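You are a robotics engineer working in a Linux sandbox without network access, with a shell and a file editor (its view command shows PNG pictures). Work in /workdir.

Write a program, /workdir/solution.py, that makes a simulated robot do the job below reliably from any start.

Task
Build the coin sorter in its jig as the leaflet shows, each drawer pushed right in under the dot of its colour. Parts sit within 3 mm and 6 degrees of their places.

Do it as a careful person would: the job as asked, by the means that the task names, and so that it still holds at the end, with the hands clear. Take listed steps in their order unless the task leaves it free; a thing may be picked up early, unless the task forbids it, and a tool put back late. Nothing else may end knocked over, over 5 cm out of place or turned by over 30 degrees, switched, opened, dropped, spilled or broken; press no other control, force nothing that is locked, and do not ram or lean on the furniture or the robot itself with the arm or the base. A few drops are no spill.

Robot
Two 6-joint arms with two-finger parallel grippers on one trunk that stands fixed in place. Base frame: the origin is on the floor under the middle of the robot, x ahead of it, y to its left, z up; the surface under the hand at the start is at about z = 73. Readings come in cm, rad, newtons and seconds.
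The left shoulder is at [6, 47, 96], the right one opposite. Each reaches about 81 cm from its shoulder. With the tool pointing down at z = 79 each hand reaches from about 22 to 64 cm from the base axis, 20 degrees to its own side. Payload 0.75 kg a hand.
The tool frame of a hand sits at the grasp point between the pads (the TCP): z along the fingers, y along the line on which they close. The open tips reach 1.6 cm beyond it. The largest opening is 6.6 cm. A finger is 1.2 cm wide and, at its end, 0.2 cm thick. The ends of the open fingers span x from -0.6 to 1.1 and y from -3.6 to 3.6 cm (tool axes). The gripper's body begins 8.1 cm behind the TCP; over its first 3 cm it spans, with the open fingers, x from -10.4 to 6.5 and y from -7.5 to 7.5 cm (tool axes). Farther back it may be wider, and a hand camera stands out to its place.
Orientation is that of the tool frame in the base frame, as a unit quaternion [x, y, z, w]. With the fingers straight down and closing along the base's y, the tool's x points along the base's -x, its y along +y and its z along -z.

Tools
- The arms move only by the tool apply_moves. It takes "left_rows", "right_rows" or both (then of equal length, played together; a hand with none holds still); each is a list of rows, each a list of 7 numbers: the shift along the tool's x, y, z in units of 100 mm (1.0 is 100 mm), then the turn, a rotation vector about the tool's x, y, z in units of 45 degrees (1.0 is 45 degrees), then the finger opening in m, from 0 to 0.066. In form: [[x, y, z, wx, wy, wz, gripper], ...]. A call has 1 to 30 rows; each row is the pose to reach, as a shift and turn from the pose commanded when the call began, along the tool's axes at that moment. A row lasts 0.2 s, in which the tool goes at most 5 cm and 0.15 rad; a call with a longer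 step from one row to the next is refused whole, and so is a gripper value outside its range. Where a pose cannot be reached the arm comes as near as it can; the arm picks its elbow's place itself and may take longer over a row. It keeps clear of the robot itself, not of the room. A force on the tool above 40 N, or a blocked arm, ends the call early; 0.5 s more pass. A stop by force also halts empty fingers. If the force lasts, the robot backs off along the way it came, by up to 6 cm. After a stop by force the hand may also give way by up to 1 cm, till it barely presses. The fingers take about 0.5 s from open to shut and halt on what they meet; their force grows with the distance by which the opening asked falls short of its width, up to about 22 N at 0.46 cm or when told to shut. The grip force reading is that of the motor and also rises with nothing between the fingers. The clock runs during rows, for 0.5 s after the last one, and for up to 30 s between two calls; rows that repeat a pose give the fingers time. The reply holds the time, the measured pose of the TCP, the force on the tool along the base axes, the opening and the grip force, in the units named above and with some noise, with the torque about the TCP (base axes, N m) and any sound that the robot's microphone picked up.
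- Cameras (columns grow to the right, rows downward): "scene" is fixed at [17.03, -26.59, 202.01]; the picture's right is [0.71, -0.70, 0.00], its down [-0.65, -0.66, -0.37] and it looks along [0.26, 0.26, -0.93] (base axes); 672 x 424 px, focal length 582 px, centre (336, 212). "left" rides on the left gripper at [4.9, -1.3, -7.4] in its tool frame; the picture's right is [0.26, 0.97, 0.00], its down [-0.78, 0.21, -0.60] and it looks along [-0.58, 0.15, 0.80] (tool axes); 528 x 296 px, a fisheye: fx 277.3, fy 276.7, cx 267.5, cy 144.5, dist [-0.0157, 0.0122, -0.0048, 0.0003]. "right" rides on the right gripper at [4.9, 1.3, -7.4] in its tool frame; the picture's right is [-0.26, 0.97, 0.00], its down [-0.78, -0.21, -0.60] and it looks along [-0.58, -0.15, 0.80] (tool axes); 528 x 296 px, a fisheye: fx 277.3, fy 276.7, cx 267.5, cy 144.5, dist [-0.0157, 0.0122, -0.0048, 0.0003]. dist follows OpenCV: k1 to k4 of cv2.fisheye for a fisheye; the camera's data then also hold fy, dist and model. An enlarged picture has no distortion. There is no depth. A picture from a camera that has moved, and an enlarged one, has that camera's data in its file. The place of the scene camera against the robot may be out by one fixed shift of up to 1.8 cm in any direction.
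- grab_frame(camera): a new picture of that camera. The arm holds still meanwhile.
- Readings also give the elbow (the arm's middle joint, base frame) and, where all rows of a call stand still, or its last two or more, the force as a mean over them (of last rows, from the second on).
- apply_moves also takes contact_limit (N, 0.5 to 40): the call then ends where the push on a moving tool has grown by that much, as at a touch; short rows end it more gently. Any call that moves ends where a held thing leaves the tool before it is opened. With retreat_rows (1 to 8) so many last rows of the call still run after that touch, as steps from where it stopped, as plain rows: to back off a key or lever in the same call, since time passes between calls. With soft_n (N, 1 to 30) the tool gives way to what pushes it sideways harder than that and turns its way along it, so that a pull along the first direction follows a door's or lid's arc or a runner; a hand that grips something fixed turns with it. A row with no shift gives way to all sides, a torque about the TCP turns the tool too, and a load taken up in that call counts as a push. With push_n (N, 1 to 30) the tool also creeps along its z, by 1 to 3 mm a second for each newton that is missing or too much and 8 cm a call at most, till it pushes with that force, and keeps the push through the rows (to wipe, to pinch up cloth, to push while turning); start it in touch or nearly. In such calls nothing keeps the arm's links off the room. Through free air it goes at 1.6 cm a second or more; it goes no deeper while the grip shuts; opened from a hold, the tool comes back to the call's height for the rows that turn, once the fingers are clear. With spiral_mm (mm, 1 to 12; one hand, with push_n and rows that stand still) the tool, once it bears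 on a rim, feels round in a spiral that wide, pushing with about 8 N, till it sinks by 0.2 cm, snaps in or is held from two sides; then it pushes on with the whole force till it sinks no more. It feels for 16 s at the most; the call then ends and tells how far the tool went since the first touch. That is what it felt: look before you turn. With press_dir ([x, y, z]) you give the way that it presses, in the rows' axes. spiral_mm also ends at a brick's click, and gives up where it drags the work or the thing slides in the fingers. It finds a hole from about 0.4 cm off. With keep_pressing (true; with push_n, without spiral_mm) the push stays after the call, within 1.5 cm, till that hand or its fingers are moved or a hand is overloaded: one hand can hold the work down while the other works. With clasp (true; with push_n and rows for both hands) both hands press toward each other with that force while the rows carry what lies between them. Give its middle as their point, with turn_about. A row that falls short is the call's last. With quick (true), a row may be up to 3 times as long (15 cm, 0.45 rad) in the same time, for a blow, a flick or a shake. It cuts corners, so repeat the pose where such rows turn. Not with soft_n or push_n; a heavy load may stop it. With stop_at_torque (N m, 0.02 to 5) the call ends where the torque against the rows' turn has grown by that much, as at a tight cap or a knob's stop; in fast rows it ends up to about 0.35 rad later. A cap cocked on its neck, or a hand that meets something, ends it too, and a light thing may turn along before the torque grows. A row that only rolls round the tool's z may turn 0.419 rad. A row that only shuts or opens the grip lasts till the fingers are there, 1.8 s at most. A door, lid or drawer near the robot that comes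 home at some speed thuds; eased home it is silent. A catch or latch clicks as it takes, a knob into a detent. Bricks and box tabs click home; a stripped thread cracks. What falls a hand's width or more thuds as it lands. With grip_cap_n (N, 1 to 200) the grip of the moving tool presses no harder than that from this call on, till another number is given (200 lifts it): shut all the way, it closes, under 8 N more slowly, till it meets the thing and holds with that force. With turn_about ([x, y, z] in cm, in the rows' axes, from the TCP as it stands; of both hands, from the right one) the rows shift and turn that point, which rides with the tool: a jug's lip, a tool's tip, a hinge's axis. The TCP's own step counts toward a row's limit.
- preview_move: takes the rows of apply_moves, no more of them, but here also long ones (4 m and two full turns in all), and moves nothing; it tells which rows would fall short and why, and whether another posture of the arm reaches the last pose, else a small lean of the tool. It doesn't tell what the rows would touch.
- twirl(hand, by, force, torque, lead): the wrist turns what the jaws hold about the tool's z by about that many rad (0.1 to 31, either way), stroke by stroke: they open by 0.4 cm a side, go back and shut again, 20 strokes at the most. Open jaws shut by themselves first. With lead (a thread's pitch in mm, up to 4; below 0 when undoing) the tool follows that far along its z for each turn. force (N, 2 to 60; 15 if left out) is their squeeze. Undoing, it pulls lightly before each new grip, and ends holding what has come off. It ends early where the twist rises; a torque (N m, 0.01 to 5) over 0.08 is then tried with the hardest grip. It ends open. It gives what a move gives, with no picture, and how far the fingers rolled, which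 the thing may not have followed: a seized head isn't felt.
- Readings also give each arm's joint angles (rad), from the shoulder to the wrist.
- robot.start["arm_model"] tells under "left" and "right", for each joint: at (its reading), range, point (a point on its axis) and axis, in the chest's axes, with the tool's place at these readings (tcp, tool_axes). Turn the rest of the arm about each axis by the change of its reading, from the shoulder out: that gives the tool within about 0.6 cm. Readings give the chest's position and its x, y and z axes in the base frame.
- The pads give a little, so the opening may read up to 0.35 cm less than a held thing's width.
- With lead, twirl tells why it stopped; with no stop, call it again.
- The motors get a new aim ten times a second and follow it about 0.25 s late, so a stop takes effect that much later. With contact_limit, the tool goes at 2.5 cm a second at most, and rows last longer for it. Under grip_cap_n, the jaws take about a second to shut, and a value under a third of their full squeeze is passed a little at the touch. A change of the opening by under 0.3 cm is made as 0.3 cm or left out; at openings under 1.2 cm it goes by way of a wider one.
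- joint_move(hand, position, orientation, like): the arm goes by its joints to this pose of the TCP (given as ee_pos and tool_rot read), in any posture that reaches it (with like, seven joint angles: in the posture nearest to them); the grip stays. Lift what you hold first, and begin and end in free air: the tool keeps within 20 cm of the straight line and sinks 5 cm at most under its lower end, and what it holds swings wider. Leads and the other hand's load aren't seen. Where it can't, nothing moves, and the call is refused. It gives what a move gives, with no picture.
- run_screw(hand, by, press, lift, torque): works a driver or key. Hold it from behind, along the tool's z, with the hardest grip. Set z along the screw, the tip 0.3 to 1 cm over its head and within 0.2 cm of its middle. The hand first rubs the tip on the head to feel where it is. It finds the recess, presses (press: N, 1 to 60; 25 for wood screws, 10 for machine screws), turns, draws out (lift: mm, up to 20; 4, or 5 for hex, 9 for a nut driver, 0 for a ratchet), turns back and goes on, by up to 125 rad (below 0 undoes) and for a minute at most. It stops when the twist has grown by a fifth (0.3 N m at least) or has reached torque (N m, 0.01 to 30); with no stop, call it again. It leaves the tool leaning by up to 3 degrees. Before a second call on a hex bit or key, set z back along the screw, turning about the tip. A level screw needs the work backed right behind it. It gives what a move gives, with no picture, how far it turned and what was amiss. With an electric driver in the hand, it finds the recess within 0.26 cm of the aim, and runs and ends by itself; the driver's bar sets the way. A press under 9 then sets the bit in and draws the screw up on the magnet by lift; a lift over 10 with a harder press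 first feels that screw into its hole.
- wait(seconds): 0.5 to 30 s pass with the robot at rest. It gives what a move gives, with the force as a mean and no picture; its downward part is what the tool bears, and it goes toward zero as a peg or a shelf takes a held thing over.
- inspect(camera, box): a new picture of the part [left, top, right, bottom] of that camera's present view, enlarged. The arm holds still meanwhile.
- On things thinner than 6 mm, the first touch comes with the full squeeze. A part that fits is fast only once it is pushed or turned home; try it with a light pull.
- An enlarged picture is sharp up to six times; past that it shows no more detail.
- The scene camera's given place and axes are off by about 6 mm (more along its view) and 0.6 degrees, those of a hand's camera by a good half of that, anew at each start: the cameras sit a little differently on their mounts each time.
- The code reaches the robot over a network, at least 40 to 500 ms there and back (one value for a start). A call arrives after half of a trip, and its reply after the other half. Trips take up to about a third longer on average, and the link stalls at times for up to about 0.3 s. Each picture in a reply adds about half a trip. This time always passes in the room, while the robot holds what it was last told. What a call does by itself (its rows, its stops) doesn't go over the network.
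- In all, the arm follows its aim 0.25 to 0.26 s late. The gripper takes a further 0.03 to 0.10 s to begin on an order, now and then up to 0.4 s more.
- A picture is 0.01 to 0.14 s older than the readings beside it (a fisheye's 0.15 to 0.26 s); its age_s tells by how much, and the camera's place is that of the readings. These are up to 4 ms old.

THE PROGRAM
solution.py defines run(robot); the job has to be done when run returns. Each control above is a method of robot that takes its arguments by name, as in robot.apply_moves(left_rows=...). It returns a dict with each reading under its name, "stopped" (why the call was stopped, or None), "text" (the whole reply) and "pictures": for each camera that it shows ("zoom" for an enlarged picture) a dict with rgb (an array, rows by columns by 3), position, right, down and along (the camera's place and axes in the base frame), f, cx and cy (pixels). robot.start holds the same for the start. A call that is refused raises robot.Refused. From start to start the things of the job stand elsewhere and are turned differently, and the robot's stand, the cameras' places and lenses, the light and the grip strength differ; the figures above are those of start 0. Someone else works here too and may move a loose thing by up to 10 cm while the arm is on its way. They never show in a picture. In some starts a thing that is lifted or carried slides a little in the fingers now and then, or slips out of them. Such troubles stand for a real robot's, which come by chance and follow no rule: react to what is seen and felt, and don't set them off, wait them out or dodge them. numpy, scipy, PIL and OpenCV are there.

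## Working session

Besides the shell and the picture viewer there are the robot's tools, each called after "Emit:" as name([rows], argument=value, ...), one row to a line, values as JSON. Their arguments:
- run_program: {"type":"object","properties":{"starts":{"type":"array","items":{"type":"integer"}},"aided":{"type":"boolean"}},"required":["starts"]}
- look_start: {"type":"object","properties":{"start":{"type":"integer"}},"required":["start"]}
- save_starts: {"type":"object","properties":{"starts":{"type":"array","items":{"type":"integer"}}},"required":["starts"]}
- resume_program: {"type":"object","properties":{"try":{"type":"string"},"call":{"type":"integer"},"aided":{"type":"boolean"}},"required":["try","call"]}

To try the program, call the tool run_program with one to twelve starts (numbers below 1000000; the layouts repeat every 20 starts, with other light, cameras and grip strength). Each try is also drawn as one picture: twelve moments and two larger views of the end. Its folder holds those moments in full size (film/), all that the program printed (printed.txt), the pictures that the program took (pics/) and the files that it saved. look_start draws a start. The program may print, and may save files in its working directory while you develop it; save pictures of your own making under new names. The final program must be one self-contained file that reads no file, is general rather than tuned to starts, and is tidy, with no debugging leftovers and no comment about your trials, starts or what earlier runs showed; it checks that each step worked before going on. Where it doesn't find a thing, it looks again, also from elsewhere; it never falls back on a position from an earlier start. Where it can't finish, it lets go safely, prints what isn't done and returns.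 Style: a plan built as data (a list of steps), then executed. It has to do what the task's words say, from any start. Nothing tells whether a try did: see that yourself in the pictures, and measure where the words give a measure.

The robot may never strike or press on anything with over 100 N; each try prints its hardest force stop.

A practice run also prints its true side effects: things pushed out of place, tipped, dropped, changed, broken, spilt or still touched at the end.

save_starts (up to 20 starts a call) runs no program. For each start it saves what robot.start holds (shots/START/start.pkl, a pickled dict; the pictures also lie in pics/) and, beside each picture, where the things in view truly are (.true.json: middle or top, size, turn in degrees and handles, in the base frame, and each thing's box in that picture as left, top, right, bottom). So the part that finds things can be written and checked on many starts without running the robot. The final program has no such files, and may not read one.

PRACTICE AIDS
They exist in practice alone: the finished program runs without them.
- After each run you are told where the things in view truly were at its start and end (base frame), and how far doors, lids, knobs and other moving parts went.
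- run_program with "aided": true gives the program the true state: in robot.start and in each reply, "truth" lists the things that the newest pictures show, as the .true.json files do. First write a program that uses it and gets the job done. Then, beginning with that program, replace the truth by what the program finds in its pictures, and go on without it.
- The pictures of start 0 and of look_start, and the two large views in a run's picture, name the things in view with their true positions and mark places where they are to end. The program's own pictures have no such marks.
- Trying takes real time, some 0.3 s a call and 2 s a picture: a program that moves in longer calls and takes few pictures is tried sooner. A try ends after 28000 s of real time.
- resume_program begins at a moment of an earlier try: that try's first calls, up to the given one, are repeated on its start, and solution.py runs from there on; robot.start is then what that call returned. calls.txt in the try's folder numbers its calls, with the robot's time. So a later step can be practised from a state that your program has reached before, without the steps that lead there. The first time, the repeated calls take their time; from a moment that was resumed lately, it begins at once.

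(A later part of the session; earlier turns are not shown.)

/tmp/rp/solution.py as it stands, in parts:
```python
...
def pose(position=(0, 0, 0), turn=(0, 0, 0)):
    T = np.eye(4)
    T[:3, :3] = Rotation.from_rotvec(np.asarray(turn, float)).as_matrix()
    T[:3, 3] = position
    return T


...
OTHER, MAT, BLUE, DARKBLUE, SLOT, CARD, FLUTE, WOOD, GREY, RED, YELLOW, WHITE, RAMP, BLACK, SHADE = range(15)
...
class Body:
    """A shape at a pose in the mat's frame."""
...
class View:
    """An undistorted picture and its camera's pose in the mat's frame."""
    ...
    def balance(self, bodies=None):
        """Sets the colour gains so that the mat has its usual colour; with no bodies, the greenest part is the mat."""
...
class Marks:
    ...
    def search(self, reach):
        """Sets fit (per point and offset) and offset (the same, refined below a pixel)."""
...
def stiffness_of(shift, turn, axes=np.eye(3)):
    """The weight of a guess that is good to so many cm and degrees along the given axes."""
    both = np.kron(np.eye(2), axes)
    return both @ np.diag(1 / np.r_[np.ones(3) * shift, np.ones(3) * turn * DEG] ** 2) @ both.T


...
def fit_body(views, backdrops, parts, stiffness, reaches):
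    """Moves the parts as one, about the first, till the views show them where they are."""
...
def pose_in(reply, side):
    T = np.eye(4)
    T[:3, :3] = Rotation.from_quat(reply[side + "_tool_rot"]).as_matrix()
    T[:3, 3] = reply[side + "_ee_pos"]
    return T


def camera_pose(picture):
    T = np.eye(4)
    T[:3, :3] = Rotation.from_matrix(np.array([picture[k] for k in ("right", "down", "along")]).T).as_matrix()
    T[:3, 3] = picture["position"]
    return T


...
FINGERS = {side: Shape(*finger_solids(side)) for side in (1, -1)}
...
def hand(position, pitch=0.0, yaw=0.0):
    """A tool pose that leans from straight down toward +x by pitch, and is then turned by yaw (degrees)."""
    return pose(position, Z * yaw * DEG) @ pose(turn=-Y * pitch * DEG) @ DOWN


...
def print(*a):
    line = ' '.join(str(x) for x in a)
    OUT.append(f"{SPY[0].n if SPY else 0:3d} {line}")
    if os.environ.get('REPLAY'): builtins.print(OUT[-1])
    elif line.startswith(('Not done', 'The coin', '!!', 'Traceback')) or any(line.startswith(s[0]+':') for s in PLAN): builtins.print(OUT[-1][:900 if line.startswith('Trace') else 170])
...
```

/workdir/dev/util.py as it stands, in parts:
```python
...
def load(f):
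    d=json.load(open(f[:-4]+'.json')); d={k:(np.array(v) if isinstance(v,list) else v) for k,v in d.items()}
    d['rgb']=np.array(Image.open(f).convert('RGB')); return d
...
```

```bash
cd /workdir; sed -n '/STEP push in the red/,$p' runs/020_start19/debug.txt | grep "push \|front\| in \|RESULT\|held" | sed -E 's/ +/ /g' | cut -c1-200 | head -30; ls runs/020_start19; grep -h "  push" runs/020_start{8,11,13,17,35,16}/debug.txt | sed -E 's/ +/ /g' | head -70 | paste - - 
```

```text
174 STEP push in the red drawer
188 held [(424 points, 74%, 150 points, 61%)] [-0.04 0.1 -0.14] [0.07 0.17 0.13] 191 points, 76% slid [0.16 0.08 0.09] [ 0.43 -0.42 0.2 ] at [-12.2 -6.06 3.4 ] [0.33 2.4 8.26] [v40]
196 in [0.06 0.05 0.19] [ 0.14 3.03 -0.08] [-5.1 -6.7 3. ]
197 held [(319 points, 65%, 186 points, 76%)] [-0.03 -0.09 -0.12] [ 0.23 -0.06 0.19] 199 points, 83% slid [-0.12 -0.13 -0.02] [-0.17 0.08 -1.37] at [-5.03 -6.09 2.19] [ 0.11 2.9 -1.37] [v41]
197 RESULT drawer 0 -0.041202060737172364
203 front 498 points, 74% 143 points, 81% [-4.1 -0.08 -0. ] [-0.23 0.2 0.67] [v42]
208 push [-3.5 -0.17 0.84] [-5.2 -6. 3. ]
209 push [-3.56 -0.14 0.8 ] [-3.5 -6.2 1.6]
212 front 374 points, 83% 71 points, 55% [-0.1 -0.06 0.01] [-0. -0.19 0.72] [v43]
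216 push [-3.52 -0.19 0.78] [-5.7 -5.8 3.2]
217 push [-3.43 0.04 0.93] [ 1.3 1.8 -1.9]
220 front 375 points, 82% 78 points, 59% [-0.08 0.02 0.11] [-0.07 -0.41 1.02] [v44]
226 push [-3.23 0.07 0.9 ] [-5.1 -7.4 3.2]
227 push [-3.26 0.03 0.92] [ 3.9 3.6 -2.9]
230 front 368 points, 83% 79 points, 60% [-0. -0.06 0.34] [ 0.07 -1.67 -0.1 ] [v45]
230 push in the red drawer: the red drawer does not go home
248 front 553 points, 80% 131 points, 82% [-0.1 -0.14 0.24] [-0.36 -1.17 -0.87] [v50]
253 push [-3.5 -0.11 0.8 ] [-4.8 -6.5 2.7]
254 push [-3.48 -0.05 0.9 ] [ 3.4 5.1 -2.5]
257 front 368 points, 82% 82 points, 59% [-0.04 -0.09 0.31] [-0.02 -0.93 -0.43] [v51]
264 push [-3.46 -0.14 0.91] [-5. -7.4 3.6]
265 push [-3.51 -0.09 0.87] [ 0.5 -0.1 -0.6]
268 front 372 points, 84% 87 points, 63% [-0.04 -0.08 0.31] [-0.21 -0.99 -0.27] [v52]
276 push [-3.21 -0.27 1.01] [-4.7 -6.4 3. ]
277 push [-3.28 -0.22 0.92] [-3.4 -7.3 3.6]
280 front 359 points, 78% 83 points, 59% [-0.01 -0.11 0.29] [ 0.07 -0.49 -1.04] [v53]
280 push in the red drawer: the red drawer does not go home
297 front 557 points, 80% 130 points, 83% [-0.02 -0.13 0.25] [-0.27 -1.24 -1.02] [v58]
302 push [-3.6 -0.06 0.81] [-3.9 -6.4 3.2]
303 push [-3.51 0.02 0.9 ] [ 4.1 6.7 -2.4]
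calls.txt
debug.txt
film
film.png
log.pkl
pics
printed.txt
solution.py
v001.jpg
v002.jpg
v003.jpg
v004.jpg
v005.jpg
v006.jpg
v007.jpg
v008.jpg
v009.jpg
v010.jpg
v011.jpg
v012.jpg
v013.jpg
v014.jpg
v015.jpg
v016.jpg
v017.jpg
v018.jpg
v019.jpg
v020.jpg
v021.jpg
v022.jpg
v023.jpg
v024.jpg
v025.jpg
v026.jpg
v027.jpg
v028.jpg
v029.jpg
v030.jpg
v031.jpg
v032.jpg
v033.jpg
v034.jpg
v035.jpg
v036.jpg
v037.jpg
v038.jpg
v039.jpg
v040.jpg
v041.jpg
v042.jpg
v043.jpg
v044.jpg
v045.jpg
v046.jpg
v047.jpg
v048.jpg
v049.jpg
v050.jpg
v051.jpg
v052.jpg
v053.jpg
v054.jpg
v055.jpg
v056.jpg
v057.jpg
v058.jpg
v059.jpg
v060.jpg
v061.jpg
v062.jpg
v063.jpg
v064.jpg
v065.jpg
v066.jpg
v067.jpg
v068.jpg
v069.jpg
231 push [-3.93 0.05 0.77] [-7.6 -5.9 4.5]	232 push [-3.93 0.18 0.77] [-8.5 -6.6 2.9]
240 push [-3.89 0.36 0.78] [-10. -7.1 5. ]	241 push [-3.91 0.39 0.79] [-3.3 3.7 -3.4]
249 push [-3.87 0.45 0.78] [-10.2 -7.4 3.9]	250 push [-3.9 0.32 0.78] [-1.6 6.6 -1. ]
276 push [-3.94 0.31 0.77] [-8.3 -7.2 3.6]	277 push [-3.95 0.21 0.77] [-0.4 5.1 -2.4]
287 push [-3.88 0.23 0.79] [-10. -5.6 4.1]	288 push [-3.91 0.26 0.79] [-0.7 8.2 -2.2]
296 push [-3.9 0.33 0.78] [-10. -7. 3.4]	297 push [-3.93 0.34 0.78] [-2.2 6.2 -2.2]
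325 push [-3.91 0.27 0.76] [-8.7 -6.4 4.9]	326 push [-3.92 0.37 0.77] [-4.3 0.8 -2.5]
362 push [-3.94 0.32 0.76] [-9.8 -8.1 4.6]	363 push [-3.93 0.64 1.09] [-4.6 0.7 -0.5]
399 push [-4.23 -0.63 0.87] [-13.4 7.4 5.4]	400 push [-4.27 -0.75 0.88] [-6.9 -3.2 1.1]
241 push [-3.87 0.35 0.86] [-9.8 -6.5 6.3]	242 push [-3.87 0.43 0.86] [-10.1 -7.5 5.5]
276 push [-3.9 0.27 0.83] [-9. -8.1 5.6]	277 push [-3.91 0.35 0.9 ] [-1.5 3.5 -1.2]
311 push [-4.15 -0.4 0.84] [-10.3 8.4 5.3]	312 push [-4.15 -0.43 0.86] [-5.3 -0.7 0. ]
219 push [-4.29 0.53 0.91] [-15. -6.3 6.3]	220 push [-4.28 0.67 0.94] [-15.5 -8.2 6.9]
227 push [-4.29 0.65 0.98] [-13.8 -7.9 5.8]	228 push [-4.29 0.69 0.98] [-11.4 -4.4 7.9]
261 push [-4.29 0.76 0.99] [-13.6 -9. 6. ]	262 push [-4.3 0.76 0.99] [-2.2 7.5 1.3]
295 push [-3.94 -0.33 0.76] [-10.4 6.3 6. ]	296 push [-3.97 -0.38 0.78] [-1.9 -4. -0.8]
248 push [-3.93 0.19 0.76] [-8. -6.4 5.6]	249 push [-3.91 0.26 0.79] [-7.5 -5.4 3.2]
284 push [-3.9 0.39 0.79] [-9.6 -9.5 4. ]	285 push [-3.89 0.53 0.82] [ 1. 11.2 -1. ]
320 push [-4.1 -0.31 0.86] [-9.7 6.5 4.9]	321 push [-4.1 -0.55 0.86] [-10.5 6.5 4.8]
266 push [-3.65 0.18 0.76] [-7.1 -5.5 3.8]	267 push [-3.67 0.03 0.73] [ 0.5 3.7 -3.2]
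275 push [-3.61 0.13 0.73] [-7.8 -4. 3.7]	276 push [-3.61 0.17 0.72] [-0.7 3.9 -4.7]
310 push [-3.65 0.02 0.74] [-6.7 -6. 3.9]	311 push [-3.64 0.04 0.72] [ 2.4 5.8 -4.7]
348 push [-3.69 -0.14 0.84] [-6.6 -7.1 3.5]	349 push [-3.67 -0.08 0.82] [-5.5 -6.7 3.1]
254 push [-3.72 0.06 0.75] [-7.1 -6.7 4.1]	255 push [-3.73 0.11 0.76] [-2.4 0.9 -3. ]
263 push [-3.72 0.11 0.72] [-9.3 -7.9 4.1]	264 push [-3.7 0.16 0.78] [-5.5 -5.1 -1.3]
274 push [-3.66 0.05 0.76] [-9.5 -4.9 3.3]	275 push [-3.68 0.15 0.79] [-1. 5.3 -3.5]
301 push [-3.78 -0.05 0.73] [-7. -7. 3.7]	302 push [-3.73 0.02 0.74] [-8.2 -8.3 4.2]
311 push [-3.76 0.07 0.78] [-9. -8.7 3.1]	312 push [-3.76 0.16 0.83] [-3. 1.8 -1.4]
322 push [-3.73 0.01 0.72] [-8.7 -7.5 3.8]	323 push [-3.77 0.12 0.72] [-2.4 1.9 -1.8]
347 push [-3.75 0.09 0.71] [-9.2 -7.8 3.7]	348 push [-3.78 0.13 0.72] [-0.3 3.1 -3.2]
357 push [-3.75 0.08 0.72] [-7.6 -6.7 3.4]	358 push [-3.72 0.26 0.91] [-7.6 -4.5 -1.2]
366 push [-3.73 0.06 0.78] [-9.8 -7.5 3.1]	367 push [-3.74 0.11 0.78] [-3.2 -0.7 -3.8]
```

View /workdir/runs/020_start19/film.png

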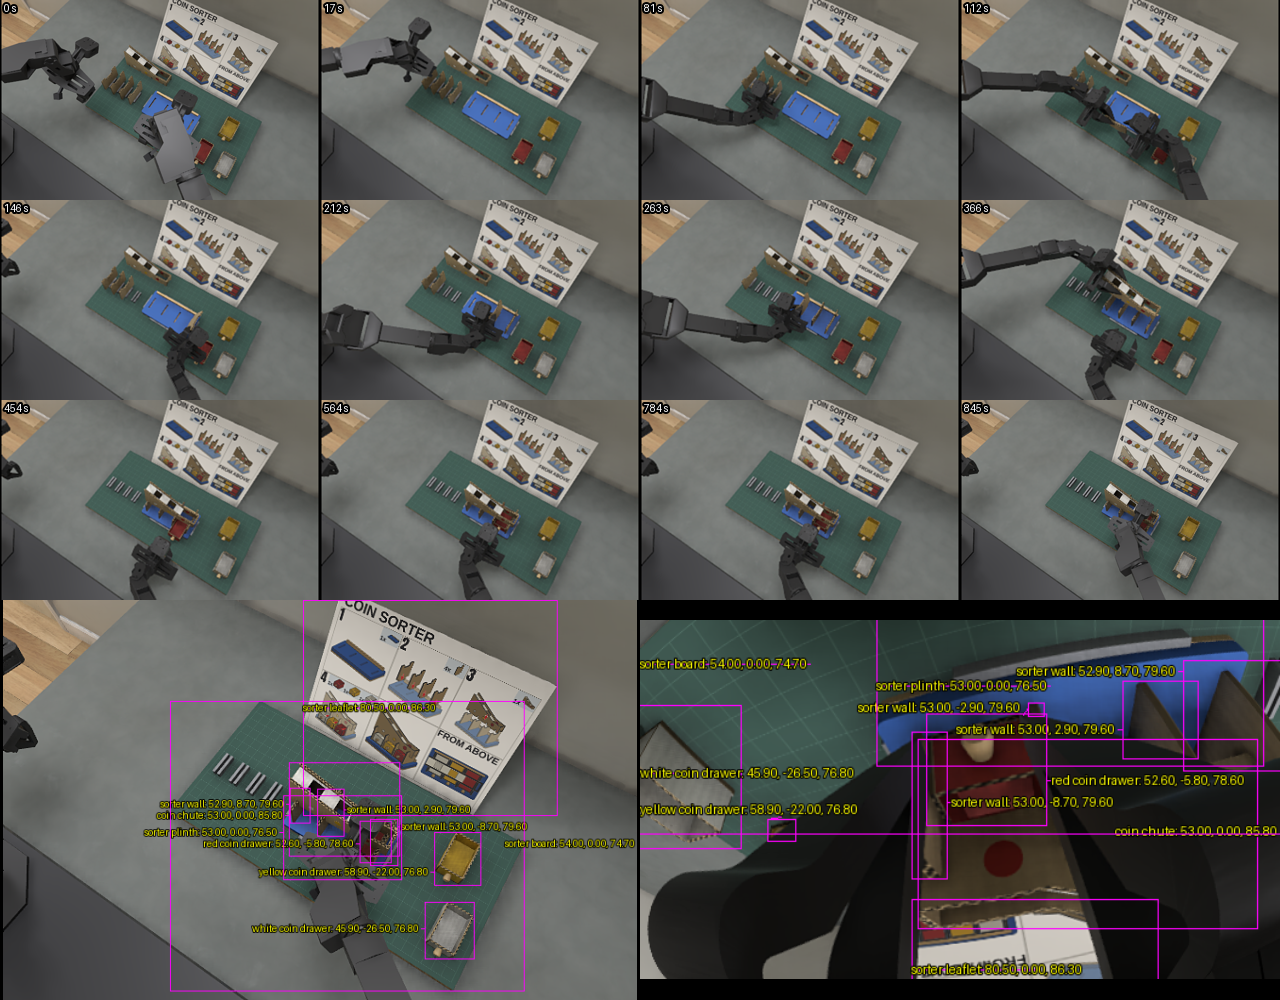

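```bash
cd /workdir; cat > /tmp/fd.py <<'E'
import sys,pickle,re,glob,numpy as np
sys.path.insert(0,'/workdir')
import solution as s
from solution import *
import builtins; print=builtins.print
for n in (8,11,13,16,17,19,35):
    st,log=pickle.load(open(f'runs/020_start{n}/log.pkl','rb'))
    dbg=open(f'runs/020_start{n}/debug.txt').read()
    pushes=[float(m[1]) for m in re.finditer(r'push \[ *(-[\d.]+)',dbg)]
    out=[]
    ks=[int(m[1]) for m in re.finditer(r'(?m)^ *(\d+) (calibrate right|take \w+ drawer right)',dbg)]
    for k in ks:
        o=log[k-1][2]; pic=o['pictures']['zoom']
        read=pose_in(o,'right'); width=o['right_width']
        view=View(pic,inv(read)@camera_pose(pic),np.ones(3)); view.balance()
        fingers=[Body('f',sh,pose(Y*side*width/2)) for side,sh in FINGERS.items()]
        before=fingers[0].T
        back=(np.zeros(view.size[::-1],np.float32),np.full(view.size[::-1],MAT,np.uint8))
        fit=fit_body([view],[back],fingers,stiffness_of(0.4,0.03),(40,20,10,5))
        d=(fingers[0].T@inv(before))[:3,3]
        fw=(hand((0,0,0),48)[:3,:3]@d)[0]
        out.append(f'{width} {fit} {d} fw {fw:.2f}')
    print(n,pushes[0],re.search(r'calibrate right.*%(.*?\])',dbg)[1]); print('    '+'\n    '.join(out))
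E
python3 /tmp/fd.py
```

```text
Traceback (most recent call last):
  File "/tmp/fd.py", line 14, in <module>
    read=pose_in(o,'right'); width=o['right_width']
  File "/workdir/solution.py", line 558, in pose_in
    T[:3, :3] = Rotation.from_quat(reply[side + "_tool_rot"]).as_matrix()
                                   ~~~~~^^^^^^^^^^^^^^^^^^^^
KeyError: 'right_tool_rot'
```

```bash
cd /workdir; sed -i "s/read=pose_in(o,'right'); width=o\['right_width'\]/o=[x[2] for x in log[:k] if 'right_rows' in x[1]][-1]; read=pose_in(o,'right'); width=o['right_width']/" /tmp/fd.py; python3 /tmp/fd.py
```

```text
8 -3.93  [0.23 0.09 0.17]
    1.97 92 points, 63% [-0.11 -0.02 -0.4 ] fw -0.22
    6.6 108 points, 71% [-0.3  -0.07  0.17] fw 0.32
    6.6 54 points, 47% [ 0.27  0.01 -2.45] fw -2.00
    6.55 111 points, 78% [-0.28 -0.06  0.06] fw 0.23
11 -3.87  [0.36 0.42 0.3 ]
    1.98 106 points, 69% [-0.43 -0.45 -0.13] fw 0.19
    6.54 117 points, 81% [-0.43 -0.45  0.  ] fw 0.29
    6.57 55 points, 45% [ 0.24 -0.34 -1.77] fw -1.47
    6.54 115 points, 80% [-0.44 -0.42 -0.03] fw 0.27
13 -4.29  [ 0.3  -0.15  0.18]
    1.99 105 points, 70% [-0.32  0.14 -0.13] fw 0.12
    6.55 116 points, 77% [-0.54  0.07  0.51] fw 0.74
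    6.59 55 points, 47% [ 0.01  0.11 -1.98] fw -1.48
    6.59 118 points, 75% [-0.61  0.04  0.59] fw 0.85
16 -3.72  [-0.23 -0.   -0.17]
    2.0 118 points, 81% [ 0.45  0.12 -0.41] fw -0.61
    6.58 97 points, 67% [0.24 0.07 0.15] fw -0.05
    6.59 46 points, 37% [ 0.9   0.13 -1.6 ] fw -1.79
17 -3.93  [ 0.04 -0.03  0.02]
    1.98 98 points, 67% [ 0.07  0.08 -0.32] fw -0.29
    6.58 98 points, 67% [-0.14  0.01  0.27] fw 0.29
    6.56 58 points, 47% [ 0.53  0.08 -1.61] fw -1.55
    6.56 109 points, 71% [-0.17  0.    0.24] fw 0.29
19 -3.5  [ 0.   -0.4  -0.07]
    2.01 80 points, 56% [ 0.27  0.4  -0.6 ] fw -0.63
    6.6 110 points, 80% [ 0.29  0.44 -0.73] fw -0.74
35 -3.65  [ 0.16 -0.28  0.04]
    2.0 72 points, 53% [ 0.16  0.41 -0.89] fw -0.77
    6.59 118 points, 78% [-0.14  0.34 -0.12] fw 0.01
    6.59 59 points, 47% [ 0.55  0.41 -1.94] fw -1.81
    6.59 132 points, 92% [-0.13  0.33 -0.08] fw 0.03
```

```bash
cd /workdir; for s in 16 17 35; do echo == $s; sed -n '/STEP set the chute/,/STEP push in the red/p' runs/020_start$s/debug.txt | grep -v "wider\|overview\|^ *[0-9]* *    \(wall\|red\|yellow\|white\|chute\)" | sed -E 's/held \[.*\)\] \[[^]]*\] \[[^]]*\]/held/; s/ +/ /g' | cut -c1-170 | head -30; done
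```

```text
== 16
158 STEP set the chute into the notches
162 take chute left 4 343 points, 76% 166 points, 90% [0.02 0.16 0.07] [-0.08 -0.02 -0.52] [v31]
168 grip 3.94 [0.07 0.03 0.13] [-0.32 0.2 -0.22]
171 held 140 points, 69% slid [ 0.58 -0.09 -0.19] [-0.46 -1.66 1.39] at [11.31 18.49 7.04] [-0.26 -1.06 0.07] [v32]
176 held 288 points, 81% slid [-0.1 0.05 0.58] [0.4 0.77 0.27] at [-1.29 0.45 14.33] [ 1.2 0.62 -0.21] [v33] [v34]
179 held 351 points, 85% slid [ 0.1 -0.04 -0.35] [-0.13 -0.44 -0.15] at [-0.86 -0.16 10.51] [-0.22 -0.94 -0.2 ] [v35] [v36]
185 down [ 0.19 -0.14 2.89] [-0.47 -0.95 -0.16] [1.2 0.2 3.1]
186 down [ 0.3 -0.09 2.3 ] [-0.24 -1.26 -0.05] [ 2.8 -0.6 1.9]
188 held 201 points, 71% slid [-0.03 0.04 -0.04] [0.16 0.54 0.5 ] at [-0.71 -0.06 8.28] [-0.07 -0.77 0.46] [v37] [v38]
188 RESULT chute 0 [ 0.29 -0.06 2.28] [-0.07 -0.77 0.46]
191 held 273 points, 79% slid [ 0.01 -0.06 0.18] [-0.12 -0.5 -0.41] at [-0.57 -0.08 10.16] [-0.14 -1.71 0.37] [v39] [v40]
195 down [-0.15 0.16 1.65] [0.51 0.42 0.02] [-3.9 1.3 1.7]
196 down [-0.15 0.18 1.17] [0.35 0.59 0.02] [-9.5 5.5 4. ]
197 down [-0.11 0.16 0.25] [ 0.37 0.33 -0.09] [-5.6 4.1 3.1]
198 down [-0.11 0.09 0.13] [ 0.2 0.28 -0.16] [-8.3 4.8 5.9]
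199 down [-0.02 -0.04 0.16] [-0.14 0.21 0.06] [-2.7 2. 6.1]
201 held 155 points, 69% slid [ 0.03 0.04 -0.11] [-0.06 0.61 1.28] at [-0.99 -0.04 6.08] [-0.31 0.86 1.17] [v41] [v42]
201 RESULT chute 1 [ 0.01 -0.04 0.08] [-0.31 0.86 1.17]
206 CONFIRM chute [524 points, 89%, 687 points, 84%] 190 points, 87% [-0.01 0. 0.05] [0.02 0.13 0.33] [v43] [v44]
206 STEP push in the red drawer
== 17
167 STEP set the chute into the notches
172 take chute left 4 352 points, 76% 168 points, 90% [ 0.18 0.19 -0.02] [-0.22 0.16 -0.52] [v37]
180 grip 3.94 [-0.3 0.19 -0.15] [-0.2 -0.18 0.37]
183 held 155 points, 69% slid [ 0.38 -0.01 -0.08] [ 0.02 -1.23 1.04] at [11.3 19.04 7.62] [ 0.08 -1.66 -1.5 ] [v38]
187 held 289 points, 76% slid [-0.03 0.04 0.29] [0.08 0.28 0.44] at [-1.13 0.34 14.17] [ 0.55 0.35 -0.03] [v39] [v40]
190 held 286 points, 75% slid [ 0.08 -0.06 -0.2 ] [ 0.02 -0.13 0.05] at [-0.73 -0.07 10.66] [ 0.04 -0.81 -0.1 ] [v41] [v42]
192 down [-0.04 0.21 1.82] [ 0.39 0.24 -0.21] [ 0.8 -1.5 2.1]
193 down [-0.16 0.28 1.2 ] [ 0.38 0.32 -0.06] [ 2. -0.6 3.2]
194 down [-0.03 -0.12 1.16] [-0.57 0.13 0.02] [-5.6 3.3 6.3]
195 down [ 0. -0.37 1.18] [-1.15 -0.04 0.1 ] [-4. 1. 10.3]
197 held 152 points, 54% slid [ 0.13 -0.16 -0.03] [ 2.31 -0.68 0.07] at [-0.87 -0.17 7.24] [ 0.29 -0.86 0.5 ]
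197 RESULT chute 0 [ 0.13 -0.17 1.24] [ 0.29 -0.86 0.5 ]
200 held 332 points, 71% slid [-0.08 0.34 0.07] [-0.91 0.9 0.82] at [-1.21 0.08 9.18] [0.8 1.06 1. ] [v45] [v46]
204 down [0.02 0.04 2.27] [ 0.15 -0.39 0.06] [0.2 0.6 2. ]
205 down [-0.05 0.02 1.6 ] [ 0.08 -0.41 -0.11] [-3.1 1.9 2.7]
206 down [-0.04 0.06 0.77] [ 0.19 -0.38 -0.22] [-4.8 2.4 2.5]
207 down [-0.01 0.02 0.1 ] [-0.05 -0.09 -0.01] [-8.8 5. 5. ]
208 down [ 0.04 -0.01 0.11] [-0.12 -0.25 -0.11] [-1.6 1.9 3.1]
210 held 176 points, 70% slid [-0.02 0.01 -0.07] [0.28 0.64 0.59] at [-0.99 0.02 6.07] [0.14 0.21 0.57] [v47] [v48]
210 RESULT chute 1 [0.01 0.02 0.07] [0.14 0.21 0.57]
215 CONFIRM chute [457 points, 80%, 672 points, 79%] 177 points, 83% [0.07 0.02 0.04] [ 0.02 -0.02 0.27] [v49] [v50]
215 STEP push in the red drawer
== 35
192 STEP set the chute into the notches
197 take chute left 6 340 points, 77% 173 points, 94% [-0.05 -0.08 -0.01] [ 0.01 -0.27 0.31] [v37]
203 grip 3.92 [-0.03 0.19 -0.01] [-0.31 -0.3 -0.17]
206 held 145 points, 66% slid [-0.38 0.09 0. ] [-0.07 -1.57 -1.6 ] at [10.51 18.72 6.92] [ 0.5 -0.65 -1.35] [v38]
210 held 243 points, 75% slid [ 1.3 -0.01 -0.05] [ 1.2 -1.7 8.68] at [ 0.37 0.01 13.72] [ 1.58 -2.28 8.79] [v39] [v40]
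213 held 326 points, 77% slid [-0.01 -0.03 -0.03] [-0.14 -0.15 -0.65] at [-1. -0.05 11.28] [-0.44 -0.98 -0. ] [v41] [v42]
219 down [-0. 0.06 2.25] [ 0.06 -0.15 0.03] [ 2.7 -2.1 2.1]
220 down [0.19 0.18 1.59] [ 0.25 -0.1 0.11] [-13.2 8.1 2.8]
221 down [-0.15 0.02 0.91] [ 0.17 -0.25 -0.26] [0.7 0.1 2.9]
222 down [-0.08 0.05 0.19] [ 0.47 -0.23 -0.07] [-4.5 2.7 2.7]
223 down [-0.01 0.13 0.15] [ 0.41 -0.3 -0.02] [-3. 1.5 1.4]
225 held 173 points, 62% slid [-0.17 0.07 0.04] [-0.5 1.5 0.41] at [-1.22 0.06 6.15] [ 0.13 1.15 -0.23] [v43] [v44]
225 RESULT chute 0 [-0.22 0.06 0.15] [ 0.13 1.15 -0.23]
230 CONFIRM chute [476 points, 91%, 634 points, 72%] 273 points, 95% [0. 0.02 0.06] [ 0.08 -0.06 0.27] [v45] [v46]
230 STEP push in the red drawer
```

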